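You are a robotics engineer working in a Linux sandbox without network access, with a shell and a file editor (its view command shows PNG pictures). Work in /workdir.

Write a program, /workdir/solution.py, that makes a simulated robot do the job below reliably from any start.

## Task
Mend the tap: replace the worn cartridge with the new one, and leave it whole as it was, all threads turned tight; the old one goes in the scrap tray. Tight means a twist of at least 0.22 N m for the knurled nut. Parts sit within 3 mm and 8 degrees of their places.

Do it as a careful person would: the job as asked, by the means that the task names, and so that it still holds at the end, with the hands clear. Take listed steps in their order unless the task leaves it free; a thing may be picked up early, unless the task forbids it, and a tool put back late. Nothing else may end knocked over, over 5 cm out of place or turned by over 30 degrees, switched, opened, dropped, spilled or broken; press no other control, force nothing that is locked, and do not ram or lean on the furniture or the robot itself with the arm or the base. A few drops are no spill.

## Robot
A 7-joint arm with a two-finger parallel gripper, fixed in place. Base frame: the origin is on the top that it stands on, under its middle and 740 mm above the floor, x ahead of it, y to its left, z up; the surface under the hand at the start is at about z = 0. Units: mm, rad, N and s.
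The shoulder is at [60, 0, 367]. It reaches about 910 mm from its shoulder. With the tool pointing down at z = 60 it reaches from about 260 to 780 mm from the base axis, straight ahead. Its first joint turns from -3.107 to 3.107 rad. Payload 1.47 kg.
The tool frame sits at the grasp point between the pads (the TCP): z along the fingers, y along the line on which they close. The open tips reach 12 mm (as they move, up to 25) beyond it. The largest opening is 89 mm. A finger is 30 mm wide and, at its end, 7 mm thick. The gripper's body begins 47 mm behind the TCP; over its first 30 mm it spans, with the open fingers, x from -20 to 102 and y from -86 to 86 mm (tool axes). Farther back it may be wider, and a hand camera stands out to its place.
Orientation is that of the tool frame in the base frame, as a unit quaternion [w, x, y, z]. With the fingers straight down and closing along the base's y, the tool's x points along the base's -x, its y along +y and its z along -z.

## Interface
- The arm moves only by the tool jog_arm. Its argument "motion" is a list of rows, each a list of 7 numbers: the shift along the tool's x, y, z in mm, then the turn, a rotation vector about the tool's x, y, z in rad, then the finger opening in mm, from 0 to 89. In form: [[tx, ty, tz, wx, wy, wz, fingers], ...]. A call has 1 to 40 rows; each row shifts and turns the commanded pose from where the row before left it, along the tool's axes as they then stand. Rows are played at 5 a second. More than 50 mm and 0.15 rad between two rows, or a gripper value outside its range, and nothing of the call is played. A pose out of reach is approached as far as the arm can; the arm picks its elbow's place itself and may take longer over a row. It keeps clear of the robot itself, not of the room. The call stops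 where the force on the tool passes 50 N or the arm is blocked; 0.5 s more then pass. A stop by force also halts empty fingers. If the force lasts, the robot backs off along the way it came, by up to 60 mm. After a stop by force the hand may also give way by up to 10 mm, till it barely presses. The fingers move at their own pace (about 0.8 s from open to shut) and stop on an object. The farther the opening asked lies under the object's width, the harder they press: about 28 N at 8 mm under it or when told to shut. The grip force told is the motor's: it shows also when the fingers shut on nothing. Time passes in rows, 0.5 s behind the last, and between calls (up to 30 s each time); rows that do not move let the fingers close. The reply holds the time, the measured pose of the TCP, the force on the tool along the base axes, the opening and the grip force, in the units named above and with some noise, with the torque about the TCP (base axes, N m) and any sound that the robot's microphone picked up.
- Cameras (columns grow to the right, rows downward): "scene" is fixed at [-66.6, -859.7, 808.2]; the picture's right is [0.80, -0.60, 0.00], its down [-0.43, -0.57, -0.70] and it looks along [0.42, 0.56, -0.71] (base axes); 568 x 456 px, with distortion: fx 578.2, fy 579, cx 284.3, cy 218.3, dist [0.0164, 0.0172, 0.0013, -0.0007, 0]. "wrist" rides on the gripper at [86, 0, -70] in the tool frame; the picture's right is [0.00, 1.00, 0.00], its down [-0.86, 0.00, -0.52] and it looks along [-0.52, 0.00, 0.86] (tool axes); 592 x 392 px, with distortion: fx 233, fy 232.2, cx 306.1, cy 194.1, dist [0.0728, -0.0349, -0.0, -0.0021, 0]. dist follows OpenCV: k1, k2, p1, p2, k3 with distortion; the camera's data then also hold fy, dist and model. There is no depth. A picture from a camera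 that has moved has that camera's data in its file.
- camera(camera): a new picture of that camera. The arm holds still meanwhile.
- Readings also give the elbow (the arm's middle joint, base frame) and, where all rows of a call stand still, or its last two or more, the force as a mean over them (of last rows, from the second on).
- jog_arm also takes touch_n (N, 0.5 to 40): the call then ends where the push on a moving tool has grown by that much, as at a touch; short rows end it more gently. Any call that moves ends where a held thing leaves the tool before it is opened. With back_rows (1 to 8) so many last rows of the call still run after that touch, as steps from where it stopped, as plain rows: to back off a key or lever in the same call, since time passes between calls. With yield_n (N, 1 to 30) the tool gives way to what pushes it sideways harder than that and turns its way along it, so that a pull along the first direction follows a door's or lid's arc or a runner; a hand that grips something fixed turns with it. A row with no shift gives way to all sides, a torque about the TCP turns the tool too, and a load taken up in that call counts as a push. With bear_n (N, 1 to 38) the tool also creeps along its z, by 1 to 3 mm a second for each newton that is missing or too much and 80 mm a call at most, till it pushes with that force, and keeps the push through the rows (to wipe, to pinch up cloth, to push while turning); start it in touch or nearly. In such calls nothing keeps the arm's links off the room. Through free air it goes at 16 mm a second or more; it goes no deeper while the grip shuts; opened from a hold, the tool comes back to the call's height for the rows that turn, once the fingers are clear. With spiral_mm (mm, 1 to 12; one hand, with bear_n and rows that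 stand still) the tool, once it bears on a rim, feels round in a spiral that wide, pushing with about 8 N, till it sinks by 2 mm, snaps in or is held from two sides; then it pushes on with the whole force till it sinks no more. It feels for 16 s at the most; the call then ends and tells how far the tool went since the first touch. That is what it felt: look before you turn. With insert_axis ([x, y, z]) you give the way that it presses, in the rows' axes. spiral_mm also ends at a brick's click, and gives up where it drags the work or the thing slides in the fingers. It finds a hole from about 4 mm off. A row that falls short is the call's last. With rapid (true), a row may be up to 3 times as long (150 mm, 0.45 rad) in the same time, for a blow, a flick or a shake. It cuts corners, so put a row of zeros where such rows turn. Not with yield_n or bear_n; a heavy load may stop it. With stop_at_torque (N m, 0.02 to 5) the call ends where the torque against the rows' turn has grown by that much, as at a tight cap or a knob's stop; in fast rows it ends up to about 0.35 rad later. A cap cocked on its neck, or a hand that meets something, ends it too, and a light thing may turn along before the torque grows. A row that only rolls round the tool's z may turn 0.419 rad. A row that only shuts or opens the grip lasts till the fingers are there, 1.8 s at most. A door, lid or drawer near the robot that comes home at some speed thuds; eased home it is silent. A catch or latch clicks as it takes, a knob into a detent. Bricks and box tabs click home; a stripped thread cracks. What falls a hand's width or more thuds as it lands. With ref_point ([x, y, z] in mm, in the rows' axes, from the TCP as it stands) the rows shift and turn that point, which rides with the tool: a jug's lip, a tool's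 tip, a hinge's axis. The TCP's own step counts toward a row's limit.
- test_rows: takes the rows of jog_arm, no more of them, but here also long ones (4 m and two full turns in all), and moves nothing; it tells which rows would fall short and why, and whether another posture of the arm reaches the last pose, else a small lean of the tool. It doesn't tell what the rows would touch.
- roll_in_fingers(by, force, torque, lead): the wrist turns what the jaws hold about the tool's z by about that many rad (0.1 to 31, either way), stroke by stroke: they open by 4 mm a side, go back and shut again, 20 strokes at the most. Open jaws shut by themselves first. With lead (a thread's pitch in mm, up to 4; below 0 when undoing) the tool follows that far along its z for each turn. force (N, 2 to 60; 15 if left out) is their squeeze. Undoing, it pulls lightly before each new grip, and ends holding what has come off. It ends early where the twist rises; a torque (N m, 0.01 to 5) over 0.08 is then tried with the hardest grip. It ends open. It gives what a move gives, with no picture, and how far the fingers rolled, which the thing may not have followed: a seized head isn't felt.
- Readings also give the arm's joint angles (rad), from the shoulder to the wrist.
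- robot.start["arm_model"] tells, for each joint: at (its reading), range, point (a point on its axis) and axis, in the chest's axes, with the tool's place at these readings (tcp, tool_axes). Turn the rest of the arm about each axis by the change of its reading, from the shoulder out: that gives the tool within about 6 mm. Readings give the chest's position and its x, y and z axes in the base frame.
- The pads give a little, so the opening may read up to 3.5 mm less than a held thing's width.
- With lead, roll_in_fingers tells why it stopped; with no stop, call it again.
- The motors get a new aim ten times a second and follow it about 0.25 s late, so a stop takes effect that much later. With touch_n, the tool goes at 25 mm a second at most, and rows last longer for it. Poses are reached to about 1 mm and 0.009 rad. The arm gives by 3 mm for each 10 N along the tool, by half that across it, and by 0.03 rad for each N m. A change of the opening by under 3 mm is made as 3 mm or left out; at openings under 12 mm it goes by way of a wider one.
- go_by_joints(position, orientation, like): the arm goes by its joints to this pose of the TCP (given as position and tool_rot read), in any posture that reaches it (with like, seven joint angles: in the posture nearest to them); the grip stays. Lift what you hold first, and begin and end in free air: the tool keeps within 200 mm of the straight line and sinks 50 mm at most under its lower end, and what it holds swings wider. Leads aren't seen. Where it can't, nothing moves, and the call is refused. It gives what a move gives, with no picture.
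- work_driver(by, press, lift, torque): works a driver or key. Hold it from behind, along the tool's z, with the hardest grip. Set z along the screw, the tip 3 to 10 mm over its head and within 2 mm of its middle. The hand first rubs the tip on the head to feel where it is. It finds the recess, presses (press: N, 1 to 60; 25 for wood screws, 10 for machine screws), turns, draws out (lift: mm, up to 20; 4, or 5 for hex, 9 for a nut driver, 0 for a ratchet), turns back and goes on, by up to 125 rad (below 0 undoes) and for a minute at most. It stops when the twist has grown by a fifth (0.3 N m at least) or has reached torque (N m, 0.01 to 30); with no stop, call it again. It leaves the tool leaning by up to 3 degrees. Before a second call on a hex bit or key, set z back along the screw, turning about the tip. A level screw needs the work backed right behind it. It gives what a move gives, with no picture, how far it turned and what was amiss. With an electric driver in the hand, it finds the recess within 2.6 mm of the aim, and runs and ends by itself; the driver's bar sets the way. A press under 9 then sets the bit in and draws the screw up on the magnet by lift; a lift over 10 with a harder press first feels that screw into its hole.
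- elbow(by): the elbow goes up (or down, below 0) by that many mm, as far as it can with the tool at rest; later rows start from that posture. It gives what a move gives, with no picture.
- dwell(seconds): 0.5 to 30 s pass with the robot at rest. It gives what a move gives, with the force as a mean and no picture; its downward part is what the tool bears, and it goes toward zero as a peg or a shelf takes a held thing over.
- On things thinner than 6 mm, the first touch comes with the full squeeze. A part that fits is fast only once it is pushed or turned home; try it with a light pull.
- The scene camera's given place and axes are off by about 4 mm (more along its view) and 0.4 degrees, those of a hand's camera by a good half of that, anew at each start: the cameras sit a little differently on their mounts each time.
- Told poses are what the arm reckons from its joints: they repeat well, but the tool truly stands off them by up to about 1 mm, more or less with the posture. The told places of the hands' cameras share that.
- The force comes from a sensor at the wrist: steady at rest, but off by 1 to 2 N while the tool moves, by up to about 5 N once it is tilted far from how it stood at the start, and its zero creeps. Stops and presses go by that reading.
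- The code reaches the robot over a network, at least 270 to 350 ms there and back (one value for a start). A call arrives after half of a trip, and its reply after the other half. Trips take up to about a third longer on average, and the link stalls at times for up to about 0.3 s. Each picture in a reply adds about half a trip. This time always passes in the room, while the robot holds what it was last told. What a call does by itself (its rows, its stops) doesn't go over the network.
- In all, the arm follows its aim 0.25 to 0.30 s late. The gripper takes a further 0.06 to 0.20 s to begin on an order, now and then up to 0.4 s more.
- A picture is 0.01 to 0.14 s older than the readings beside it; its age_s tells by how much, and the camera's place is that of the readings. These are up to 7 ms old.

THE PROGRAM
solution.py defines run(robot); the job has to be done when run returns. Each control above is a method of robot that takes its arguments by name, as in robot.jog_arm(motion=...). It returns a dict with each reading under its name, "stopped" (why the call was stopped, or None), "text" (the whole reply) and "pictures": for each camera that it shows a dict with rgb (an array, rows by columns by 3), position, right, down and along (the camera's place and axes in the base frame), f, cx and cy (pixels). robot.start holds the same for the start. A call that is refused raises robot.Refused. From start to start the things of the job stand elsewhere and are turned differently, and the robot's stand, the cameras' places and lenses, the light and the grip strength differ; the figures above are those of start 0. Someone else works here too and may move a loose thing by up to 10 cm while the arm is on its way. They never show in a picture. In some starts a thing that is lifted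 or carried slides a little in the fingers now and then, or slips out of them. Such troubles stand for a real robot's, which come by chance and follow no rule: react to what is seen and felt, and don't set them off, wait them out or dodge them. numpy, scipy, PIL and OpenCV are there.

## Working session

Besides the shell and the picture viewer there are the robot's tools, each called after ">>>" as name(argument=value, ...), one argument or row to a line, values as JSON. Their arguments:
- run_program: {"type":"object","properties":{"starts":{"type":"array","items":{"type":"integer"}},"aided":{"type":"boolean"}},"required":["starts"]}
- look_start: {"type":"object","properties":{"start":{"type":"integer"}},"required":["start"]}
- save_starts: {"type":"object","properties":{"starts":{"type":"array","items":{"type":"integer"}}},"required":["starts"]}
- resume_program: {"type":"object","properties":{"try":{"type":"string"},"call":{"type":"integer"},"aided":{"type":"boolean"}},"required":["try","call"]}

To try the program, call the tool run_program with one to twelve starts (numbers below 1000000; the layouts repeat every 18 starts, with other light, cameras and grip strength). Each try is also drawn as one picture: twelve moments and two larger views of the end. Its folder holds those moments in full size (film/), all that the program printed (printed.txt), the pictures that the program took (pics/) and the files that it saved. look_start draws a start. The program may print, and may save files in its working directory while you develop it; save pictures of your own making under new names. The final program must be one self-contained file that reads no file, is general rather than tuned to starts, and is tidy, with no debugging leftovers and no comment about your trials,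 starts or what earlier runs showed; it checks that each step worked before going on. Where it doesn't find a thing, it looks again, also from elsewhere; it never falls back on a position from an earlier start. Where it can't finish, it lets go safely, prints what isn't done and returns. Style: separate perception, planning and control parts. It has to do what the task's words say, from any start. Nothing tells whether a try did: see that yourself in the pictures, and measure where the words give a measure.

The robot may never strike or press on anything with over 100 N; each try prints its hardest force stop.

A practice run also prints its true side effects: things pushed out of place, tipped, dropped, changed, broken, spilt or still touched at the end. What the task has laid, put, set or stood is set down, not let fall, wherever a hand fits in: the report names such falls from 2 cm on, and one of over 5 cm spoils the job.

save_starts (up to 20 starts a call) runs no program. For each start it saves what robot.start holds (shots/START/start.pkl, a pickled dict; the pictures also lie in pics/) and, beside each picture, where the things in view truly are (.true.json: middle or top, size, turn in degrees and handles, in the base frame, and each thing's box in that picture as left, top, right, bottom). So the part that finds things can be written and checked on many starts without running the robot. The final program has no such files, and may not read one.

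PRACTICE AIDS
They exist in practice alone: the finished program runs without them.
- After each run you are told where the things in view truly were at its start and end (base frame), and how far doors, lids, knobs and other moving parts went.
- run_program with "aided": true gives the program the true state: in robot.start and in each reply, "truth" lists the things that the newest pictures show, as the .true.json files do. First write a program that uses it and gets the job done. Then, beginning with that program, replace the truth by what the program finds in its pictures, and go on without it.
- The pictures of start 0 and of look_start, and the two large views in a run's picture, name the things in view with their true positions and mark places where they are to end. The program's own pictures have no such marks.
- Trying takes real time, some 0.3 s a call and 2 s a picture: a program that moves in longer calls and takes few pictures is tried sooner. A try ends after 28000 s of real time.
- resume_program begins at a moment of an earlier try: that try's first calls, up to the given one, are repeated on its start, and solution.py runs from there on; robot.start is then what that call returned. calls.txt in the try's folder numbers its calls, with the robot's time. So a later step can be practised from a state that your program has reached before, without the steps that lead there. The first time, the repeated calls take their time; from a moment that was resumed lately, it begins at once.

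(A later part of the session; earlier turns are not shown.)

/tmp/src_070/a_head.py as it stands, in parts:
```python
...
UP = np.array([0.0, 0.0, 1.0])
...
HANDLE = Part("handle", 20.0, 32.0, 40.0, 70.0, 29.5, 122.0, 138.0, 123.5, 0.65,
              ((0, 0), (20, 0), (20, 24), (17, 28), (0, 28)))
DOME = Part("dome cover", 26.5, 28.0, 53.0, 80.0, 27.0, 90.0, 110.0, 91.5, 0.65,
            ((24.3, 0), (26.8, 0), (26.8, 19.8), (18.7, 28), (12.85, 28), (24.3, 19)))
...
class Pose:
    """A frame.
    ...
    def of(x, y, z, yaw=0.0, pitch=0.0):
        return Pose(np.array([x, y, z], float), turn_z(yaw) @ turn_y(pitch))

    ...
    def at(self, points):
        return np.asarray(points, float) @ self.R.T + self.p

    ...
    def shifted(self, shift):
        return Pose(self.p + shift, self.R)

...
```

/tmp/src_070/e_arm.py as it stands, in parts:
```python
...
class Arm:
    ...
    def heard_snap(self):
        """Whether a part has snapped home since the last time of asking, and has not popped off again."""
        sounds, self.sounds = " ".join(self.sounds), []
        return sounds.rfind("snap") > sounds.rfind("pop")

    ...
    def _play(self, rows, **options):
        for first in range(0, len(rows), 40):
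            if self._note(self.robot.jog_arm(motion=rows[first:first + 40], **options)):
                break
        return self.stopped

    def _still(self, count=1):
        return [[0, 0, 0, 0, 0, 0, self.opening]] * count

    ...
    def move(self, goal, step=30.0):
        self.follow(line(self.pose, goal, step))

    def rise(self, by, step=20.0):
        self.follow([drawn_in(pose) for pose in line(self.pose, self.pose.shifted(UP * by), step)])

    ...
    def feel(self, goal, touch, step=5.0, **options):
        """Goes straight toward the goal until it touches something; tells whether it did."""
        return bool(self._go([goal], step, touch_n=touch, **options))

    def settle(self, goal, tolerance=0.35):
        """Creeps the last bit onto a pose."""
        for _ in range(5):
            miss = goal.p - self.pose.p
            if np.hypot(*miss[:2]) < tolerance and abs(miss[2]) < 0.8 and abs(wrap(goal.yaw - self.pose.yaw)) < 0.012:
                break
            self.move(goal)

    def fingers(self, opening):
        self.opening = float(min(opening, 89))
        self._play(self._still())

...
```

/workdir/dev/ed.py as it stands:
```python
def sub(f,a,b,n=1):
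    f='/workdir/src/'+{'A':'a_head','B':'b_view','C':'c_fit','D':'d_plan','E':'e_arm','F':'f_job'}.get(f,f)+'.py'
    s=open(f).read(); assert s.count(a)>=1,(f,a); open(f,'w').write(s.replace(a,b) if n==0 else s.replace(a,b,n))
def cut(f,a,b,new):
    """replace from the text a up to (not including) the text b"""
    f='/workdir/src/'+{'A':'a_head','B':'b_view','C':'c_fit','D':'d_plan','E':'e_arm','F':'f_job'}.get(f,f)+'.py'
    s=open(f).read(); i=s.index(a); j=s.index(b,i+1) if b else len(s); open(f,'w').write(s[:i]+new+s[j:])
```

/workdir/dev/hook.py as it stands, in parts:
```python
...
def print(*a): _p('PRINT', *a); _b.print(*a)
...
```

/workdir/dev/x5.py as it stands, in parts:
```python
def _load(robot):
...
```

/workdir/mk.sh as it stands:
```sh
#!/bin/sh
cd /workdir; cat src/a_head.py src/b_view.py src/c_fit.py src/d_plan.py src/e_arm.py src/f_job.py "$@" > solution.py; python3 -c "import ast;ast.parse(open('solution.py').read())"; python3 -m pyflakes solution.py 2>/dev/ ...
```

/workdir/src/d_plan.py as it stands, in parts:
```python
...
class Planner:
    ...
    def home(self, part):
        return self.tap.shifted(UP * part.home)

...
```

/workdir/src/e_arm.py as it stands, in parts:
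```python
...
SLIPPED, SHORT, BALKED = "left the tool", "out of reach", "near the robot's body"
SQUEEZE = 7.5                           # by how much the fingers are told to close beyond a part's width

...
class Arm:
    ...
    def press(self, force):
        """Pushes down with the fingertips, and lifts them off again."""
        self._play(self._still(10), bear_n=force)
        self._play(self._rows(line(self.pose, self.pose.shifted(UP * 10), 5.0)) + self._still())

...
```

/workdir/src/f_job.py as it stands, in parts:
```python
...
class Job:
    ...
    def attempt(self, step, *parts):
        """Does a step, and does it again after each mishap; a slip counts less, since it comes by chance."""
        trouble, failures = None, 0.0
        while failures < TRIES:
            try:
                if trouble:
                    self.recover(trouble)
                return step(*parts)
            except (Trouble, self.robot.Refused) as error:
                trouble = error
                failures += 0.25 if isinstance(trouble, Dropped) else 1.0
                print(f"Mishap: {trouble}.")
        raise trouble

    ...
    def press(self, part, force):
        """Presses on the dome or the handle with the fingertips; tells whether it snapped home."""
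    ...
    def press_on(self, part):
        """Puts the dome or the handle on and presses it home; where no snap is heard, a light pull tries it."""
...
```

>>> run_program(
  starts=[303,304,305,306,307,308,309,310,311,312,313,314],
  aided=true,
)

```text
start 303: the program ran to its end; ended at 693 s after 237 calls; force stops 0; side effects: none; picture: runs/071_start303/film.png
truly, at the start (base frame, mm): new cartridge middle [177.0, 298.0, 33.0], turned 72.0 degrees; dome cover middle [325.0, 500.0, 104.0], turned -90.0 degrees; tap handle middle [298.0, 500.0, 138.0], turned -90.0 degrees; scrap top [219.0, 761.0, 4.0], turned -90.0 degrees; tool box lid middle [599.0, 50.0, 167.0], turned to -0.0 degrees (shut 0.0, open 105.0); tool box middle [600.0, 50.0, 62.0], turned -90.0 degrees
truly, at the end (base frame, mm): dome cover middle [325.0, 500.0, 104.0], turned -90.0 degrees; tap handle middle [298.0, 500.0, 138.0], turned -89.0 degrees; worn cartridge middle [220.0, 731.0, 37.0], turned -89.0 degrees; scrap top [219.0, 761.0, 4.0], turned -90.0 degrees; scrap tray middle [219.0, 761.0, 13.0], turned -90.0 degrees; tap leaflet middle [528.0, 814.0, 133.0], turned -74.0 degrees
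truly, parts that move: tool box lid turns from 0 (shut) to 105 (open) degrees: -0 at the start, -0 to -0 on the way, -0 at the end
The tap is mended.
t 692.8 looks 57 cpu 67

start 304: the program ran to its end; ended at 748 s after 258 calls; force stops 0; side effects: none; picture: runs/071_start304/film.png
truly, at the start (base frame, mm): new cartridge middle [210.0, -112.0, 33.0], turned -170.0 degrees; dome cover middle [442.0, -18.0, 104.0], turned -135.0 degrees; tap handle middle [423.0, 2.0, 138.0], turned -135.0 degrees; scrap top [657.0, 234.0, 4.0], turned -133.0 degrees
truly, at the end (base frame, mm): dome cover middle [442.0, -18.0, 104.0], turned -135.0 degrees; tap handle middle [423.0, 2.0, 138.0], turned -136.0 degrees; worn cartridge middle [622.0, 220.0, 37.0], turned -149.0 degrees; scrap top [657.0, 234.0, 4.0], turned -133.0 degrees; tap leaflet middle [728.0, -12.0, 133.0], turned -124.0 degrees; scrap tray middle [657.0, 234.0, 13.0], turned -133.0 degrees
truly, parts that move: tool box lid turns from 0 (shut) to 105 (open) degrees: -0 at the start, -0 to -0 on the way, -0 at the end
The tap is mended.
t 748.1 looks 58 cpu 69

start 305: the program ran to its end; ended at 761 s after 251 calls; force stops 0; side effects: none; picture: runs/071_start305/film.png
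truly, at the start (base frame, mm): new cartridge middle [267.0, -130.0, 33.0], turned -71.0 degrees; dome cover middle [407.0, 88.0, 104.0], turned -135.0 degrees; tap handle middle [387.0, 108.0, 138.0], turned -135.0 degrees; scrap top [534.0, 368.0, 4.0], turned -140.0 degrees; tool box lid middle [282.0, -423.0, 167.0], turned to -0.0 degrees (shut 0.0, open 105.0)
truly, at the end (base frame, mm): dome cover middle [407.0, 88.0, 104.0], turned -135.0 degrees; tap handle middle [387.0, 108.0, 138.0], turned -135.0 degrees; worn cartridge middle [534.0, 376.0, 37.0], turned -139.0 degrees; scrap top [534.0, 368.0, 4.0], turned -140.0 degrees; tap leaflet middle [742.0, 127.0, 133.0], turned -133.0 degrees; scrap tray middle [534.0, 368.0, 13.0], turned -140.0 degrees
truly, parts that move: tool box lid turns from 0 (shut) to 105 (open) degrees: -0 at the start, -0 to -0 on the way, -0 at the end
The tap is mended.
t 760.7 looks 58 cpu 77

start 306: the program ran to its end; ended at 797 s after 281 calls; force stops 0; side effects: none; picture: runs/071_start306/film.png
truly, at the start (base frame, mm): new cartridge middle [476.0, -621.0, 33.0], turned 119.0 degrees; dome cover middle [325.0, -500.0, 104.0], turned -90.0 degrees; tap handle middle [298.0, -500.0, 138.0], turned -90.0 degrees; scrap top [282.0, -183.0, 4.0], turned -122.0 degrees
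truly, at the end (base frame, mm): dome cover middle [325.0, -500.0, 104.0], turned -90.0 degrees; tap handle middle [298.0, -501.0, 138.0], turned -89.0 degrees; worn cartridge middle [289.0, -165.0, 37.0], turned -94.0 degrees; scrap top [282.0, -183.0, 4.0], turned -122.0 degrees; scrap tray middle [282.0, -183.0, 13.0], turned -122.0 degrees; tap leaflet middle [532.0, -188.0, 133.0], turned -88.0 degrees
truly, parts that move: tool box lid turns from 0 (shut) to 105 (open) degrees: -0 at the start, -0 to -0 on the way, -0 at the end
The tap is mended.
t 796.4 looks 65 cpu 80

start 307: the program ran to its end; ended at 798 s after 264 calls; force stops 0; side effects: none; picture: runs/071_start307/film.png
truly, at the start (base frame, mm): new cartridge middle [48.0, -221.0, 33.0], turned -10.0 degrees; dome cover middle [200.0, -325.0, 104.0], turned -180.0 degrees; tap handle middle [200.0, -298.0, 138.0], turned -180.0 degrees; scrap top [375.0, -216.0, 4.0], turned 146.0 degrees; scrap tray middle [375.0, -216.0, 13.0], turned 146.0 degrees; tap leaflet middle [293.0, -514.0, 133.0], turned -177.0 degrees
truly, at the end (base frame, mm): dome cover middle [200.0, -325.0, 104.0], turned -180.0 degrees; tap handle middle [200.0, -298.0, 138.0], turned 179.0 degrees; worn cartridge middle [370.0, -209.0, 37.0], turned 176.0 degrees; scrap top [375.0, -216.0, 4.0], turned 146.0 degrees; tap leaflet middle [293.0, -514.0, 133.0], turned -177.0 degrees; scrap tray middle [375.0, -216.0, 13.0], turned 146.0 degrees
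truly, parts that move: tool box lid turns from 0 (shut) to 105 (open) degrees: -0 at the start, -0 to -0 on the way, -0 at the end
The tap is mended.
t 797.6 looks 58 cpu 82

start 308: the program ran to its end; ended at 711 s after 251 calls; force stops 0; side effects: none; picture: runs/071_start308/film.png
truly, at the start (base frame, mm): new cartridge middle [366.0, 421.0, 33.0], turned -74.0 degrees; dome cover middle [442.0, 265.0, 104.0], turned -135.0 degrees; tap handle middle [423.0, 285.0, 138.0], turned -135.0 degrees; scrap top [560.0, 487.0, 4.0], turned -163.0 degrees; tap leaflet middle [649.0, 236.0, 133.0], turned -131.0 degrees; scrap tray middle [560.0, 487.0, 13.0], turned -163.0 degrees
truly, at the end (base frame, mm): dome cover middle [442.0, 265.0, 104.0], turned -135.0 degrees; tap handle middle [423.0, 284.0, 138.0], turned -135.0 degrees; worn cartridge middle [554.0, 492.0, 37.0], turned -136.0 degrees; scrap top [560.0, 487.0, 4.0], turned -163.0 degrees; tap leaflet middle [649.0, 236.0, 133.0], turned -131.0 degrees; scrap tray middle [560.0, 487.0, 13.0], turned -163.0 degrees
The tap is mended.
t 711.1 looks 57 cpu 72

start 309: the program ran to its end; ended at 737 s after 252 calls; force stops 0; side effects: none; picture: runs/071_start309/film.png
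truly, at the start (base frame, mm): new cartridge middle [480.0, -446.0, 33.0], turned -35.0 degrees; dome cover middle [400.0, -325.0, 104.0], turned 180.0 degrees; tap handle middle [400.0, -298.0, 138.0], turned 180.0 degrees; scrap top [640.0, -244.0, 4.0], turned -151.0 degrees; scrap tray middle [640.0, -244.0, 13.0], turned -151.0 degrees
truly, at the end (base frame, mm): dome cover middle [400.0, -325.0, 104.0], turned 178.0 degrees; tap handle middle [400.0, -298.0, 138.0], turned -180.0 degrees; worn cartridge middle [659.0, -232.0, 37.0], turned -173.0 degrees; scrap top [640.0, -244.0, 4.0], turned -151.0 degrees; scrap tray middle [640.0, -244.0, 13.0], turned -151.0 degrees; tap leaflet middle [628.0, -606.0, 133.0], turned -179.0 degrees
The tap is mended.
t 736.7 looks 60 cpu 77

start 310: the program ran to its end; ended at 836 s after 264 calls; force stops 0; side effects: none; picture: runs/071_start310/film.png
truly, at the start (base frame, mm): new cartridge middle [272.0, 160.0, 33.0], turned -128.0 degrees; dome cover middle [407.0, 18.0, 104.0], turned -135.0 degrees; tap handle middle [387.0, 37.0, 138.0], turned -135.0 degrees; scrap top [496.0, 285.0, 4.0], turned -172.0 degrees; scrap tray middle [496.0, 285.0, 13.0], turned -172.0 degrees; tap leaflet middle [736.0, 105.0, 133.0], turned -123.0 degrees
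truly, at the end (base frame, mm): dome cover middle [407.0, 18.0, 104.0], turned -135.0 degrees; tap handle middle [388.0, 37.0, 138.0], turned -136.0 degrees; worn cartridge middle [488.0, 291.0, 37.0], turned -130.0 degrees; scrap top [496.0, 285.0, 4.0], turned -172.0 degrees; scrap tray middle [496.0, 285.0, 13.0], turned -172.0 degrees; tap leaflet middle [736.0, 105.0, 133.0], turned -123.0 degrees
The tap is mended.
t 835.5 looks 70 cpu 115

start 311: the program ran to its end; ended at 756 s after 246 calls; force stops 0; side effects: none; picture: runs/071_start311/film.png
truly, at the start (base frame, mm): new cartridge middle [117.0, -524.0, 33.0], turned 123.0 degrees; dome cover middle [325.0, -500.0, 104.0], turned -90.0 degrees; tap handle middle [298.0, -500.0, 138.0], turned -90.0 degrees; scrap top [286.0, -171.0, 4.0], turned -87.0 degrees; tap leaflet middle [550.0, -388.0, 133.0], turned -74.0 degrees; scrap tray middle [286.0, -171.0, 13.0], turned -87.0 degrees
truly, at the end (base frame, mm): dome cover middle [325.0, -500.0, 104.0], turned -89.0 degrees; tap handle middle [298.0, -500.0, 138.0], turned -90.0 degrees; worn cartridge middle [286.0, -187.0, 37.0], turned -84.0 degrees; scrap top [286.0, -171.0, 4.0], turned -87.0 degrees; tap leaflet middle [550.0, -388.0, 133.0], turned -74.0 degrees; scrap tray middle [286.0, -171.0, 13.0], turned -87.0 degrees
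The tap is mended.
t 755.8 looks 57 cpu 74

start 312: the program ran to its end; ended at 811 s after 276 calls; force stops 0; side effects: none; picture: runs/071_start312/film.png
truly, at the start (base frame, mm): new cartridge middle [405.0, -6.0, 33.0], turned -123.0 degrees; dome cover middle [325.0, 200.0, 104.0], turned -90.0 degrees; tap handle middle [298.0, 200.0, 138.0], turned -90.0 degrees; scrap top [290.0, 452.0, 4.0], turned -51.0 degrees; tap leaflet middle [486.0, 315.0, 133.0], turned -89.0 degrees
truly, at the end (base frame, mm): dome cover middle [325.0, 200.0, 104.0], turned -90.0 degrees; tap handle middle [298.0, 200.0, 138.0], turned -90.0 degrees; worn cartridge middle [278.0, 463.0, 37.0], turned -108.0 degrees; scrap top [290.0, 452.0, 4.0], turned -51.0 degrees; tap leaflet middle [486.0, 315.0, 133.0], turned -89.0 degrees; scrap tray middle [290.0, 452.0, 13.0], turned -51.0 degrees
truly, parts that move: tool box lid turns from 0 (shut) to 105 (open) degrees: -0 at the start, -0 to -0 on the way, -0 at the end
The tap is mended.
t 810.8 looks 65 cpu 83

start 313: the program ran to its end; ended at 807 s after 259 calls; force stops 0; side effects: none; picture: runs/071_start313/film.png
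truly, at the start (base frame, mm): new cartridge middle [425.0, 54.0, 33.0], turned 172.0 degrees; dome cover middle [442.0, -18.0, 104.0], turned -135.0 degrees; tap handle middle [423.0, 2.0, 138.0], turned -135.0 degrees; scrap top [545.0, 247.0, 4.0], turned -134.0 degrees; tool box lid middle [318.0, -530.0, 167.0], turned to -0.0 degrees (shut 0.0, open 105.0); tool box middle [318.0, -530.0, 62.0], turned -135.0 degrees
truly, at the end (base frame, mm): dome cover middle [442.0, -18.0, 104.0], turned -135.0 degrees; tap handle middle [423.0, 2.0, 138.0], turned -135.0 degrees; worn cartridge middle [532.0, 233.0, 37.0], turned -111.0 degrees; scrap top [545.0, 247.0, 4.0], turned -134.0 degrees; tap leaflet middle [749.0, 41.0, 133.0], turned -137.0 degrees; scrap tray middle [545.0, 247.0, 13.0], turned -134.0 degrees
truly, parts that move: tool box lid turns from 0 (shut) to 105 (open) degrees: -0 at the start, -0 to -0 on the way, -0 at the end
The tap is mended.
t 807.1 looks 62 cpu 81

start 314: the program ran to its end; ended at 752 s after 249 calls; force stops 0; side effects: none; picture: runs/071_start314/film.png
truly, at the start (base frame, mm): new cartridge middle [706.0, 92.0, 33.0], turned -73.0 degrees; dome cover middle [550.0, 275.0, 104.0], turned 0.0 degrees; tap handle middle [550.0, 248.0, 138.0], turned 0.0 degrees; scrap top [297.0, 328.0, 4.0], turned 9.0 degrees; scrap tray middle [297.0, 328.0, 13.0], turned 9.0 degrees
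truly, at the end (base frame, mm): dome cover middle [550.0, 275.0, 104.0], turned 0.0 degrees; tap handle middle [550.0, 248.0, 138.0], turned 0.0 degrees; worn cartridge middle [274.0, 318.0, 37.0], turned -114.0 degrees; scrap top [297.0, 328.0, 4.0], turned 9.0 degrees; tap leaflet middle [404.0, 532.0, 133.0], turned 2.0 degrees; scrap tray middle [297.0, 328.0, 13.0], turned 9.0 degrees
The tap is mended.
t 751.4 looks 57 cpu 79
```

View /workdir/runs/071_start308/film.png

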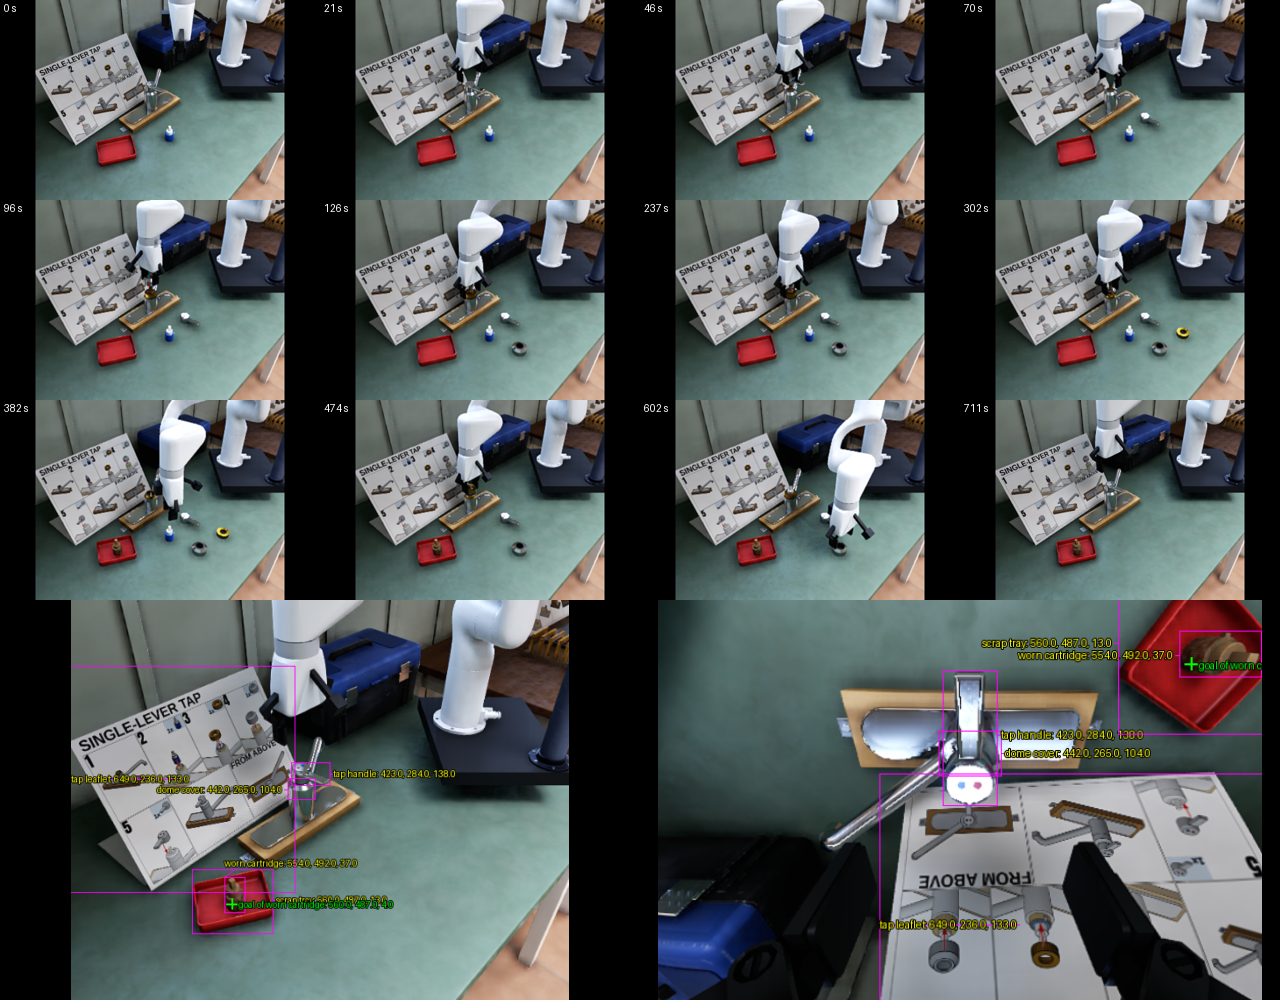

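```bash
cd /workdir; for s in 303 304 305 306 307 308 309 310 311 312 313 314; do echo == $s; grep -h "rose to\|heard" runs/071_start$s/log.txt | cut -c1-110 | sed 's/^ *//' | tr '\n' ';' | cut -c1-420; echo; grep -c " body " runs/071_start$s/log.txt; done
```

```text
== 303
| heard: pop;| heard: pop;| stop: the twist at the wrist rose to the torque asked for [325.1 500.  119.3] [-0.5  0.2 -1.4] 68.4;| heard: snap;| heard: snap;

1
== 304
| heard: pop;| heard: pop;| stop: the twist at the wrist rose to the torque asked for [441.7 -18.  117.7] [-0.1  0.1  0.1] 68.5;| heard: snap;| heard: snap;

1
== 305
| heard: pop;| heard: pop;| stop: the twist at the wrist rose to the torque asked for [405.9  87.9 117.5] [0.4 1.1 0.3] 69.6;| heard: snap;| heard: snap;

1
== 306
| heard: pop;| heard: pop;| stop: the twist at the wrist rose to the torque asked for [ 324.5 -500.4  119.1] [ 0.3 -0.3  0.1] 69.7;| heard: snap;| heard: snap;

1
== 307
| heard: pop;| heard: pop;| stop: the twist at the wrist rose to the torque asked for [ 199.8 -324.7  117.6] [-0.5 -0.5  0. ] 69.5;| heard: snap;| heard: snap;

1
== 308
| heard: pop;| heard: pop;| stop: the twist at the wrist rose to the torque asked for [442.1 264.7 118.4] [0.1 0.1 0.4] 69.7;| heard: snap;| heard: snap;

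1
== 309
| heard: pop;| heard: pop;| stop: the twist at the wrist rose to the torque asked for [ 399.3 -325.9  119. ] [ 0.   0.  -0.2] 68.3;| heard: snap;| heard: snap;

1
== 310
| heard: pop;| heard: pop;| stop: the twist at the wrist rose to the torque asked for [407.7  18.1 119. ] [-0.5  0.1 -0.8] 69.9;| heard: snap;| heard: snap;

4
== 311
| heard: pop;| heard: pop;| stop: the twist at the wrist rose to the torque asked for [ 324.8 -501.4  120.6] [-0.7 -0.3 -0.2] 68.9;| heard: snap;| heard: snap;

1
== 312
| heard: pop;| heard: pop;| stop: the twist at the wrist rose to the torque asked for [324.2 200.2 117.8] [ 0.2 -0.4  0.9] 68.5;| heard: snap;| heard: snap;

1
== 313
| heard: pop;| heard: pop;| stop: the twist at the wrist rose to the torque asked for [441.5 -17.4 118.2] [ 0.4 -0.4 -0.1] 69.6;| heard: snap;| heard: snap;

2
== 314
| heard: pop;| heard: pop;| stop: the twist at the wrist rose to the torque asked for [549.9 274.9 119.5] [-0.3 -0.6 -0.1] 69.5;| heard: snap;| heard: snap;

1
```

```bash
cd /workdir && python3 - <<'E'
exec(open('/workdir/dev/ed.py').read())
sub('F','''            except (Trouble, self.robot.Refused) as error:
                print(f"Gave up {name}: {error}.")''','''            except Exception as error:      # whatever went wrong, the hand has to let go safely
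                print(f"Gave up {name}: {error}.")''')
E
./mk.sh dev/hook.py; sed -n 80,120p dev/hook.py
```

```text
            if _show(r): _p('  ' * _S['depth'] + '->', _show(r))
            if name == 'note_grip': _p('  ' * _S['depth'] + 'held', _show(self.held), 'gap', self.arm.gap)
            if name == 'travel' and abs(self.arm.roll - wrist_roll(self.arm.pose)) > 0.5: _p('  ' * _S['depth'] + 'ROLL', self.arm.roll, _S['last']['elbow'])
            if name == 'travel' and abs(self.arm.joints[0] - heading(self.arm.pose.p)) > 0.7: _p('  ' * _S['depth'] + 'WOUND', self.arm.joints, _S['last']['elbow'])
            return r
        except Exception as e:
            _p('  ' * _S['depth'] + 'RAISED', type(e).__name__, e); raise
        finally: _S['depth'] -= 1
    setattr(cls, name, _w)
for _n, _f in list(vars(Job).items()):
    if callable(_f) and _n not in ('__init__', 'look', 'route', 'above', 'descend', 'is_on_tap', 'attempt', 'limber', 'look_from', 'leads', 'sightings'): _wrap(Job, _n)
for _n in ('wiggle', 'feel_round', 'press', 'go_by_joints', 'swivel', 'raise_elbow'): _wrap(Arm, _n)
_run0 = run
def run(robot):
    try: _run0(robot)
    except Exception: _p(_tb.format_exc()); _b.print('EXC', _tb.format_exc()[-250:])
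    _b.print('t', _S['t'], 'looks', _S['n'], 'cpu %.0f' % _time.process_time())
```

>>> run_program(
  starts=[315,316,317,318,319,320,321,322,323,324,325,326],
  aided=true,
)

```text
start 315: the program ran to its end; ended at 737 s after 250 calls; force stops 0; side effects: none; picture: runs/072_start315/film.png
truly, at the start (base frame, mm): new cartridge middle [377.0, -91.0, 33.0], turned -75.0 degrees; dome cover middle [301.0, -18.0, 104.0], turned -135.0 degrees; tap handle middle [281.0, 2.0, 138.0], turned -135.0 degrees; scrap top [382.0, 246.0, 4.0], turned -147.0 degrees; tap leaflet middle [636.0, 108.0, 133.0], turned -130.0 degrees; scrap tray middle [382.0, 246.0, 13.0], turned -147.0 degrees
truly, at the end (base frame, mm): dome cover middle [301.0, -18.0, 104.0], turned -135.0 degrees; tap handle middle [282.0, 2.0, 138.0], turned -136.0 degrees; worn cartridge middle [373.0, 251.0, 37.0], turned -131.0 degrees; scrap top [382.0, 246.0, 4.0], turned -147.0 degrees; scrap tray middle [382.0, 246.0, 13.0], turned -147.0 degrees; tap leaflet middle [636.0, 108.0, 133.0], turned -130.0 degrees
truly, parts that move: tool box lid turns from 0 (shut) to 105 (open) degrees: -0 at the start, -0 to -0 on the way, -0 at the end
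The tap is mended.
t 736.9 looks 61 cpu 67

start 316: the program ran to its end; ended at 723 s after 248 calls; force stops 0; side effects: none; picture: runs/072_start316/film.png
truly, at the start (base frame, mm): new cartridge middle [433.0, 123.0, 33.0], turned 1.0 degrees; dome cover middle [442.0, -18.0, 104.0], turned -135.0 degrees; tap handle middle [423.0, 2.0, 138.0], turned -135.0 degrees; scrap top [618.0, 232.0, 4.0], turned -154.0 degrees; tool box lid middle [318.0, -530.0, 167.0], turned to -0.0 degrees (shut 0.0, open 105.0); tool box middle [318.0, -530.0, 62.0], turned -135.0 degrees
truly, at the end (base frame, mm): dome cover middle [442.0, -18.0, 104.0], turned -134.0 degrees; tap handle middle [423.0, 2.0, 138.0], turned -136.0 degrees; worn cartridge middle [591.0, 219.0, 37.0], turned 146.0 degrees; scrap top [618.0, 232.0, 4.0], turned -154.0 degrees; tap leaflet middle [761.0, 31.0, 133.0], turned -137.0 degrees; scrap tray middle [618.0, 232.0, 13.0], turned -154.0 degrees
truly, parts that move: tool box lid turns from 0 (shut) to 105 (open) degrees: -0 at the start, -0 to -0 on the way, -0 at the end
The tap is mended.
t 722.9 looks 58 cpu 69

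start 317: the program ran to its end; ended at 709 s after 237 calls; force stops 0; side effects: none; picture: runs/072_start317/film.png
truly, at the start (base frame, mm): new cartridge middle [578.0, -9.0, 33.0], turned 134.0 degrees; dome cover middle [583.0, 195.0, 104.0], turned -135.0 degrees; tap handle middle [564.0, 214.0, 138.0], turned -135.0 degrees; scrap top [632.0, 419.0, 4.0], turned -146.0 degrees; tool box lid middle [459.0, -317.0, 167.0], turned to -0.0 degrees (shut 0.0, open 105.0); tool box middle [460.0, -318.0, 62.0], turned -135.0 degrees
truly, at the end (base frame, mm): dome cover middle [583.0, 195.0, 104.0], turned -134.0 degrees; tap handle middle [564.0, 214.0, 138.0], turned -134.0 degrees; worn cartridge middle [624.0, 422.0, 37.0], turned -145.0 degrees; scrap top [632.0, 419.0, 4.0], turned -146.0 degrees; scrap tray middle [632.0, 419.0, 13.0], turned -146.0 degrees; tap leaflet middle [983.0, 259.0, 133.0], turned -144.0 degrees
truly, parts that move: tool box lid turns from 0 (shut) to 105 (open) degrees: -0 at the start, -0 to -0 on the way, -0 at the end
The tap is mended.
t 708.6 looks 58 cpu 57

start 318: the program ran to its end; ended at 762 s after 262 calls; force stops 0; side effects: none; picture: runs/072_start318/film.png
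truly, at the start (base frame, mm): new cartridge middle [153.0, -348.0, 33.0], turned 54.0 degrees; dome cover middle [200.0, -225.0, 104.0], turned -180.0 degrees; tap handle middle [200.0, -198.0, 138.0], turned -180.0 degrees; scrap top [511.0, -171.0, 4.0], turned 147.0 degrees; tap leaflet middle [437.0, -421.0, 133.0], turned -169.0 degrees
truly, at the end (base frame, mm): dome cover middle [200.0, -225.0, 104.0], turned 180.0 degrees; tap handle middle [200.0, -198.0, 138.0], turned -179.0 degrees; worn cartridge middle [510.0, -171.0, 37.0], turned -4.0 degrees; scrap top [511.0, -171.0, 4.0], turned 147.0 degrees; tap leaflet middle [437.0, -421.0, 133.0], turned -169.0 degrees; scrap tray middle [511.0, -171.0, 13.0], turned 147.0 degrees
truly, parts that move: tool box lid turns from 0 (shut) to 105 (open) degrees: -0 at the start, -0 to -0 on the way, -0 at the end
The tap is mended.
t 761.6 looks 59 cpu 70

start 319: the program ran to its end; ended at 797 s after 268 calls; force stops 1, the hardest at 50 N; side effects: none; picture: runs/072_start319/film.png
truly, at the start (base frame, mm): new cartridge middle [350.0, 50.0, 33.0], turned 148.0 degrees; dome cover middle [407.0, -53.0, 104.0], turned -135.0 degrees; tap handle middle [387.0, -34.0, 138.0], turned -135.0 degrees; scrap top [557.0, 192.0, 4.0], turned -121.0 degrees; tap leaflet middle [672.0, -69.0, 133.0], turned -120.0 degrees; tool box lid middle [282.0, -565.0, 167.0], turned to -0.0 degrees (shut 0.0, open 105.0)
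truly, at the end (base frame, mm): dome cover middle [407.0, -53.0, 104.0], turned -134.0 degrees; tap handle middle [387.0, -34.0, 138.0], turned -135.0 degrees; worn cartridge middle [563.0, 195.0, 37.0], turned -120.0 degrees; scrap top [557.0, 192.0, 4.0], turned -121.0 degrees; tap leaflet middle [672.0, -69.0, 133.0], turned -120.0 degrees; scrap tray middle [557.0, 192.0, 13.0], turned -121.0 degrees
truly, parts that move: tool box lid turns from 0 (shut) to 105 (open) degrees: -0 at the start, -0 to -0 on the way, -0 at the end
The tap is mended.
t 796.7 looks 67 cpu 80

start 320: the program ran to its end; ended at 920 s after 295 calls; force stops 0; side effects: none; picture: runs/072_start320/film.png
truly, at the start (base frame, mm): new cartridge middle [278.0, -158.0, 33.0], turned 60.0 degrees; dome cover middle [442.0, -18.0, 104.0], turned -135.0 degrees; tap handle middle [423.0, 2.0, 138.0], turned -135.0 degrees; scrap top [680.0, 165.0, 4.0], turned -119.0 degrees; scrap tray middle [680.0, 165.0, 13.0], turned -119.0 degrees
truly, at the end (base frame, mm): dome cover middle [442.0, -18.0, 104.0], turned -135.0 degrees; tap handle middle [423.0, 2.0, 138.0], turned -135.0 degrees; worn cartridge middle [673.0, 165.0, 37.0], turned 24.0 degrees; scrap top [680.0, 165.0, 4.0], turned -119.0 degrees; tap leaflet middle [794.0, -3.0, 133.0], turned -131.0 degrees; scrap tray middle [680.0, 165.0, 13.0], turned -119.0 degrees
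truly, parts that move: tool box lid turns from 0 (shut) to 105 (open) degrees: -0 at the start, -0 to -0 on the way, -0 at the end
Mishap: the handle slipped out of the fingers.
Mishap: the knurled nut slipped out of the fingers.
The tap is mended.
t 919.9 looks 81 cpu 134

start 321: the program ran to its end; ended at 716 s after 243 calls; force stops 0; side effects: none; picture: runs/072_start321/film.png
truly, at the start (base frame, mm): new cartridge middle [177.0, 298.0, 33.0], turned 72.0 degrees; dome cover middle [325.0, 500.0, 104.0], turned -90.0 degrees; tap handle middle [298.0, 500.0, 138.0], turned -90.0 degrees; scrap top [219.0, 761.0, 4.0], turned -90.0 degrees; tool box lid middle [599.0, 50.0, 167.0], turned to -0.0 degrees (shut 0.0, open 105.0)
truly, at the end (base frame, mm): dome cover middle [325.0, 500.0, 104.0], turned -90.0 degrees; tap handle middle [298.0, 500.0, 138.0], turned -89.0 degrees; worn cartridge middle [217.0, 735.0, 37.0], turned -88.0 degrees; scrap top [219.0, 761.0, 4.0], turned -90.0 degrees; scrap tray middle [219.0, 761.0, 13.0], turned -90.0 degrees; tap leaflet middle [528.0, 814.0, 133.0], turned -74.0 degrees
truly, parts that move: tool box lid turns from 0 (shut) to 105 (open) degrees: -0 at the start, -0 to -0 on the way, -0 at the end
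The tap is mended.
t 715.5 looks 59 cpu 60

start 322: the program ran to its end; ended at 789 s after 263 calls; force stops 0; side effects: none; picture: runs/072_start322/film.png
truly, at the start (base frame, mm): new cartridge middle [210.0, -112.0, 33.0], turned -170.0 degrees; dome cover middle [442.0, -18.0, 104.0], turned -135.0 degrees; tap handle middle [423.0, 2.0, 138.0], turned -135.0 degrees; scrap top [657.0, 234.0, 4.0], turned -133.0 degrees
truly, at the end (base frame, mm): dome cover middle [442.0, -18.0, 104.0], turned -135.0 degrees; tap handle middle [422.0, 1.0, 138.0], turned -134.0 degrees; worn cartridge middle [636.0, 222.0, 37.0], turned -104.0 degrees; scrap top [657.0, 234.0, 4.0], turned -133.0 degrees; tap leaflet middle [728.0, -12.0, 133.0], turned -124.0 degrees; scrap tray middle [657.0, 234.0, 13.0], turned -133.0 degrees
truly, parts that move: tool box lid turns from 0 (shut) to 105 (open) degrees: -0 at the start, -0 to -0 on the way, -0 at the end
Mishap: the handle slipped out of the fingers.
The tap is mended.
t 788.7 looks 67 cpu 101

start 323: the program ran to its end; ended at 719 s after 245 calls; force stops 0; side effects: none; picture: runs/072_start323/film.png
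truly, at the start (base frame, mm): new cartridge middle [267.0, -130.0, 33.0], turned -71.0 degrees; dome cover middle [407.0, 88.0, 104.0], turned -135.0 degrees; tap handle middle [387.0, 108.0, 138.0], turned -135.0 degrees; scrap top [534.0, 368.0, 4.0], turned -140.0 degrees; scrap tray middle [534.0, 368.0, 13.0], turned -140.0 degrees; tap leaflet middle [742.0, 127.0, 133.0], turned -133.0 degrees
truly, at the end (base frame, mm): dome cover middle [407.0, 88.0, 104.0], turned -135.0 degrees; tap handle middle [388.0, 108.0, 138.0], turned -136.0 degrees; worn cartridge middle [534.0, 382.0, 37.0], turned -138.0 degrees; scrap top [534.0, 368.0, 4.0], turned -140.0 degrees; tap leaflet middle [742.0, 127.0, 133.0], turned -133.0 degrees; scrap tray middle [534.0, 368.0, 13.0], turned -140.0 degrees
truly, parts that move: tool box lid turns from 0 (shut) to 105 (open) degrees: -0 at the start, -0 to -0 on the way, -0 at the end
The tap is mended.
t 718.8 looks 58 cpu 62

start 324: the program ran to its end; ended at 767 s after 276 calls; force stops 0; side effects: none; picture: runs/072_start324/film.png
truly, at the start (base frame, mm): new cartridge middle [476.0, -621.0, 33.0], turned 119.0 degrees; dome cover middle [325.0, -500.0, 104.0], turned -90.0 degrees; tap handle middle [298.0, -500.0, 138.0], turned -90.0 degrees; scrap top [282.0, -183.0, 4.0], turned -122.0 degrees
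truly, at the end (base frame, mm): dome cover middle [325.0, -500.0, 104.0], turned -90.0 degrees; tap handle middle [298.0, -500.0, 138.0], turned -91.0 degrees; worn cartridge middle [299.0, -174.0, 37.0], turned -124.0 degrees; scrap top [282.0, -183.0, 4.0], turned -122.0 degrees; scrap tray middle [282.0, -183.0, 13.0], turned -122.0 degrees; tap leaflet middle [532.0, -188.0, 133.0], turned -88.0 degrees
truly, parts that move: tool box lid turns from 0 (shut) to 105 (open) degrees: -0 at the start, -0 to -0 on the way, -0 at the end
The tap is mended.
t 766.5 looks 64 cpu 73

start 325: the program ran to its end; ended at 735 s after 233 calls; force stops 0; side effects: none; picture: runs/072_start325/film.png
truly, at the start (base frame, mm): new cartridge middle [47.0, -221.0, 33.0], turned -10.0 degrees; dome cover middle [200.0, -325.0, 104.0], turned 180.0 degrees; tap handle middle [200.0, -298.0, 138.0], turned 180.0 degrees; scrap top [375.0, -216.0, 4.0], turned 146.0 degrees; tap leaflet middle [293.0, -514.0, 133.0], turned -177.0 degrees; scrap tray middle [375.0, -216.0, 13.0], turned 146.0 degrees
truly, at the end (base frame, mm): dome cover middle [200.0, -325.0, 104.0], turned -178.0 degrees; tap handle middle [200.0, -298.0, 138.0], turned 180.0 degrees; worn cartridge middle [383.0, -203.0, 37.0], turned 174.0 degrees; scrap top [375.0, -216.0, 4.0], turned 146.0 degrees; tap leaflet middle [293.0, -514.0, 133.0], turned -177.0 degrees; scrap tray middle [375.0, -216.0, 13.0], turned 146.0 degrees
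The tap is mended.
t 735.0 looks 57 cpu 71

start 326: the program ran to its end; ended at 722 s after 251 calls; force stops 0; side effects: none; picture: runs/072_start326/film.png
truly, at the start (base frame, mm): new cartridge middle [366.0, 421.0, 33.0], turned -74.0 degrees; dome cover middle [442.0, 265.0, 104.0], turned -135.0 degrees; tap handle middle [423.0, 285.0, 138.0], turned -135.0 degrees; scrap top [560.0, 487.0, 4.0], turned -163.0 degrees; tap leaflet middle [649.0, 236.0, 133.0], turned -131.0 degrees; tool box lid middle [318.0, -247.0, 167.0], turned to -0.0 degrees (shut 0.0, open 105.0)
truly, at the end (base frame, mm): dome cover middle [442.0, 265.0, 104.0], turned -135.0 degrees; tap handle middle [423.0, 284.0, 138.0], turned -135.0 degrees; worn cartridge middle [565.0, 491.0, 37.0], turned -151.0 degrees; scrap top [560.0, 487.0, 4.0], turned -163.0 degrees; tap leaflet middle [649.0, 236.0, 133.0], turned -131.0 degrees; scrap tray middle [560.0, 487.0, 13.0], turned -163.0 degrees
truly, parts that move: tool box lid turns from 0 (shut) to 105 (open) degrees: -0 at the start, -0 to -0 on the way, -0 at the end
The tap is mended.
t 722.0 looks 58 cpu 67
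```

```bash
cd /workdir && n=$(grep -n "passed its limit\|50 N\|force on the tool pass" runs/072_start319/log.txt | head -1 | cut -d: -f1); echo $n; sed -n "$((n-22)),$((n+22))p" runs/072_start319/log.txt | cut -c1-190
```

```text
268
            | #53 fit dome cover sup 0.77 moved [ 0. -0.  0.] tilt 0.0 err [0.3 0.5 0. ] 0deg tilt 0
            held [  0.1  -0.1 -27.6] y-165 p0 r-0.3 gap 53.5
          -> True
      bring_over_tap t=697 dome cover np.float64(2.358337919203394)
        travel t=697 [406.8 -52.8 182.6] y-60 p0 r0.9
          | way -2,247,42 -4,230,42 -4,213,54 -4,195,66 -2,178,66 0,161,66 3,144,66 8,128,66 13,111,66 20,95,78 28,80,108 36,65,120 45,51,120 55,37,120 66,24,120 78,11,120 90,0,120 68,0,144 
          WOUND [0.553, -0.169, -0.726, 2.648, -0.18, 0.634, 1.019] [69.1, -34.9, 662.0]
        check_hold t=706
          | #54 slide dome cover sup 0.77 moved [ 0.1 -0.1  0.1] tilt 0.3 err [ 0.3 -0.1 -0.3] -1deg tilt 0
        check_hold t=710
          | #55 slide dome cover sup 0.79 moved [ 0.1 -0.   0.1] tilt 0.3 err [0.6 0.3 0.7] -0deg tilt 0
      sink t=713 dome cover
        | stop: stopped in row 30: TOUCH [407.4 -52.9 118.9] [-0.6 -0.4 -0.2] 53.5
        check_hold t=720
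          | #56 slide dome cover sup 0.65 moved [-0. -0.  0.] tilt 0.3 err [-0.   0.3  0.4] -1deg tilt 0
        -> [407.3 -52.8  91.3] y135 p-0 r-2.5
    height_on_tap t=724 dome cover
      | #57 fit dome cover sup 0.74 moved [ 0.  -0.   0.5] tilt 0.0 err [-0.4 -0.  -0.5] -1deg tilt 0
      -> np.float64(0.5082963589256622)
    press t=726 dome cover 24
      | stop: stopped in row 8: TOUCH [406.9 -52.9 144.4] [-0.5  0.2  0.4] 28.1
      press t=730 24
        | stop: stopped in row 5: the force on the tool passed its limit at 50 N (the  [408.7 -52.6 143.1] [-0.1  0.4 -0.4] 28.1
        | heard: snap
      -> True
    height_on_tap t=736 dome cover
      | #58 fit dome cover sup 0.78 moved [ 0.   0.  -0.4] tilt 0.0 err [-0.4 -0.  -0.4] -1deg tilt 0
      -> np.float64(-0.3587708496700372
  press_on t=736 handle
    put_on t=736 handle
      take_loose t=736 handle
        take_standing t=736 handle
          choose t=736 
            -> [400.  139.6  29.5] y-48 p-0 r1.2
          travel t=738 [400.  139.6 150. ] y-48 p-0 r1.2
          | #59 fit handle sup 0.54 moved [ 0.3  0.2 -0. ] tilt 0.0 err [-0.3  0.1 -0. ] -0deg tilt 0
          | #60 fit handle sup 0.76 moved [ 0.3 -0.   0. ] tilt 0.0 err [-0.   0.2 -0. ] -1deg tilt 0
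          | #61 fit handle sup 0.72 moved [-0.1 -0.   0. ] tilt 0.0 err [-0.1  0.2 -0. ] 0deg tilt 0
          note_grip t=752 handle [400.5 139.7  -0. ] y135 p-0 r-2.0
            | #62 fit handle sup 0.81 moved [ 0.1 -0.   0. ] tilt 0.0 err [-0.   0.3 -0. ] -0deg tilt 0
            | #62 fit handle sup 0.79 moved [-0.2  0.2 -0.2] tilt 0.0 err [-0.3  0.3 -0.2] -0deg tilt 0
            held [  0.1   0.1 -30. ] y180 p-0 r0.0 gap 39.6
          -> True
      bring_over_tap t=758 handle np.float64(2.358337919203394)
        travel t=758 [406.7 -52.7 185. ] y-44 p-0 r0.6
```

```bash
cd /workdir && cat dev/x5.py dev/mkstate.py; python3 dev/mkstate.py 072_start319 57
```

```text
def _load(robot):
    d=_pk.load(open('/workdir/dev/state.pkl','rb'))
    robot.start = {**robot.start, "pictures": robot.camera(camera="wrist")["pictures"]}
    job=Job(robot); _S['job']=job; P=job.plan
    P.space.empty=d['empty']; P.tap=Pose(*d['tap']); P.tray=Pose(*d['tray']); job.arm.mount=Pose(*d['mount'])
    P.places={p:Pose(*d['places'][p.name]) for p in (HANDLE,DOME,NUT,WORN,NEW) if p.name in d['places']}
    if 'held' in d: job.held=Pose(*d['held'])
    return job
# usage: mkstate run picnumber  -> state.pkl as at that picture, and the call number of that picture
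exec(open('dev/rep.py').read())
run,n=sys.argv[1],int(sys.argv[2]); P=planner(run,n); v=pic(run,n)
mount=v.hand.inverse()@v.camera
for k in range(n,0,-1):
    if 'see_tray' in pic(run,k).f: P.tray=find_tray(pic(run,k),P.tray.p,180,2.0) or P.tray; break
dump(P,mount,**({'held':Pose(*v.d['held'])} if v.d['held'] else {}))
print([l for l in open('runs/%s/calls.txt'%run) if 'camera' in l][n-1], {k.name:q.p for k,q in P.places.items()})
226 724.0 s camera
 {'handle': array([400.02, 139.63,   0.  ]), 'dome cover': array([406.8, -52.7,  91.5]), 'knurled nut': array([406.8 , -52.7 ,  92.08]), 'worn cartridge': array([565.04, 194.79,   4.  ]), 'new cartridge': array([406.8, -52.7,  72. ])}
```

```bash
cd /workdir && cat > /tmp/x.py <<'E'
def slow(job, part):
    arm = job.arm
    over = Pose.of(*job.plan.tap.at(UP * (part.rest + part.height + 32)), arm.pose.yaw)
    arm.move(over); arm.settle(over, tolerance=0.7)
    arm.feel(over.shifted(-UP * 14), touch=3, step=1.5)
    for i in range(16):
        arm._play([[0, 0, 0.8, 0, 0, 0, arm.opening]] + arm._still(3))
        _b.print(part.name, i, arm.pose.p, np.array(arm.force), arm.sounds)
        if arm.force[2] > 28: break
    arm.rise(22)
    return arm.heard_snap()
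def run(robot):
    job = _load(robot)
    job.arm.fingers(28)
    slow(job, DOME)
    Job.press = lambda self, part, force: slow(self, part)
    job.arm.fingers(80)
    job.plan.places[DOME] = job.plan.home(DOME)
    job.press_on(HANDLE)
E
./mk.sh dev/hook.py dev/x5.py /tmp/x.py
```

```text
(no output)
```

>>> resume_program(
  try="072_start319",
  call=226,
  aided=true,
)

```text
start 319: the program ran to its end; ended at 852 s after 75 calls; force stops 0; side effects: none; picture: runs/073_start319/film.png
truly, at the start (base frame, mm): new cartridge middle [350.0, 50.0, 33.0], turned 148.0 degrees; dome cover middle [407.0, -53.0, 104.0], turned -135.0 degrees; tap handle middle [387.0, -34.0, 138.0], turned -135.0 degrees; scrap top [557.0, 192.0, 4.0], turned -121.0 degrees; tap leaflet middle [672.0, -69.0, 133.0], turned -120.0 degrees; tool box lid middle [282.0, -565.0, 167.0], turned to -0.0 degrees (shut 0.0, open 105.0)
truly, at the end (base frame, mm): dome cover middle [407.0, -53.0, 104.0], turned -134.0 degrees; tap handle middle [387.0, -34.0, 138.0], turned -134.0 degrees; worn cartridge middle [563.0, 195.0, 37.0], turned -120.0 degrees; scrap top [557.0, 192.0, 4.0], turned -121.0 degrees; tap leaflet middle [672.0, -69.0, 133.0], turned -120.0 degrees; scrap tray middle [557.0, 192.0, 13.0], turned -121.0 degrees
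truly, parts that move: tool box lid turns from 0 (shut) to 105 (open) degrees: -0 at the start, -0 to -0 on the way, -0 at the end
dome cover 0 [407.1 -52.7 144.2] [-1.5  0.2  2.8] []
dome cover 1 [407.1 -52.7 144.2] [-1.3  0.3  2.7] []
dome cover 2 [407.3 -52.5 144.1] [-2.3 -1.   5.6] []
dome cover 3 [407.3 -52.8 144. ] [-2.5  0.6  8. ] []
dome cover 4 [407.5 -52.7 143.9] [-3.2 -0.1 11. ] []
dome cover 5 [407.5 -52.7 143.9] [-3.1 -0.1 10.7] []
dome cover 6 [407.8 -52.4 143.8] [-4.5  0.  14.1] []
dome cover 7 [408.9 -51.7 142.6] [-2.   2.3 10.9] ['snap']
dome cover 8 [408.7 -52.1 142.4] [-4.2  2.3 14.6] ['snap']
dome cover 9 [409.2 -51.9 142.7] [-3.6  3.4 15.6] ['snap']
dome cover 10 [409.2 -52.  142.8] [-4.7  3.5 19.2] ['snap']
dome cover 11 [409.4 -51.9 142.7] [-5.   1.9 21.7] ['snap']
dome cover 12 [409.7 -51.9 142.6] [-6.6  2.  25.5] ['snap']
dome cover 13 [409.8 -52.  142.6] [-6.5  2.3 25.2] ['snap']
dome cover 14 [409.9 -51.9 142.5] [-7.6  2.5 28.8] ['snap']
handle 0 [407.3 -52.  176.6] [-1.3  0.5  2. ] []
handle 1 [407.5 -51.9 176.6] [-2.3  0.5  5. ] []
handle 2 [407.5 -51.9 176.6] [-2.1  0.7  4.8] []
handle 3 [407.4 -52.  176.6] [-1.9  1.1  6.8] []
handle 4 [407.5 -52.  176.5] [-3.5  1.2  9.6] []
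handle 5 [407.6 -52.  176.4] [-4.1  1.3 12.2] []
handle 6 [407.6 -52.1 176.4] [-4.3  1.4 12.1] []
handle 7 [407.7 -52.1 176.4] [-5.5  1.5 14.8] []
handle 8 [407.7 -52.3 176.3] [-6.6  1.7 17.5] []
handle 9 [408.5 -52.  175. ] [-4.5  2.2 16.2] ['snap']
handle 10 [409.3 -51.4 175.2] [0.5 2.3 2.2] ['snap']
handle 11 [410.  -50.9 175.3] [-0.3  0.9  4.5] ['snap']
handle 12 [410.  -50.9 175.3] [-1.8  1.1  7.6] ['snap']
handle 13 [410.1 -50.8 175.3] [-1.7  1.4  7.3] ['snap']
handle 14 [410.2 -50.7 175.3] [-3.1  1.3 10.3] ['snap']
handle 15 [410.4 -50.6 175.3] [-4.2  1.9 13.1] ['snap']
```

```bash
cd /workdir && python3 - <<'E'
exec(open('/workdir/dev/ed.py').read())
sub('E','''        """Pushes down with the fingertips, and lifts them off again."""
        self._play(self._still(10), bear_n=force)
''','''        """Pushes down slowly with the fingertips, and lifts them off again."""
        self.feel(self.pose.shifted(-UP * (4 + GIVE * force)), touch=force, step=0.8)
''')
sub('E','''SQUEEZE = 7.5 ''','''GIVE = 0.35                             # of the arm and the fingers together, in mm per N
SQUEEZE = 7.5 ''')
E
cat > /tmp/x.py <<'E'
def run(robot):
    job = _load(robot)
    job.arm.fingers(28)
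    _b.print(job.press(DOME, 24))
    job.arm.fingers(80)
    job.plan.places[DOME] = job.plan.home(DOME)
    job.press_on(HANDLE)
E
./mk.sh dev/hook.py dev/x5.py /tmp/x.py
```

```text
(no output)
```

>>> resume_program(
  try="072_start319",
  call=226,
  aided=true,
)

```text
start 319: the program ran to its end; ended at 794 s after 39 calls; force stops 0; side effects: none; picture: runs/074_start319/film.png
truly, at the start (base frame, mm): new cartridge middle [350.0, 50.0, 33.0], turned 148.0 degrees; dome cover middle [407.0, -53.0, 104.0], turned -135.0 degrees; tap handle middle [387.0, -34.0, 138.0], turned -135.0 degrees; scrap top [557.0, 192.0, 4.0], turned -121.0 degrees; tap leaflet middle [672.0, -69.0, 133.0], turned -120.0 degrees; tool box lid middle [282.0, -565.0, 167.0], turned to -0.0 degrees (shut 0.0, open 105.0)
truly, at the end (base frame, mm): dome cover middle [407.0, -53.0, 104.0], turned -134.0 degrees; tap handle middle [387.0, -34.0, 138.0], turned -134.0 degrees; worn cartridge middle [563.0, 195.0, 37.0], turned -120.0 degrees; scrap top [557.0, 192.0, 4.0], turned -121.0 degrees; tap leaflet middle [672.0, -69.0, 133.0], turned -120.0 degrees; scrap tray middle [557.0, 192.0, 13.0], turned -121.0 degrees
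truly, parts that move: tool box lid turns from 0 (shut) to 105 (open) degrees: -0 at the start, -0 to -0 on the way, -0 at the end
True
```

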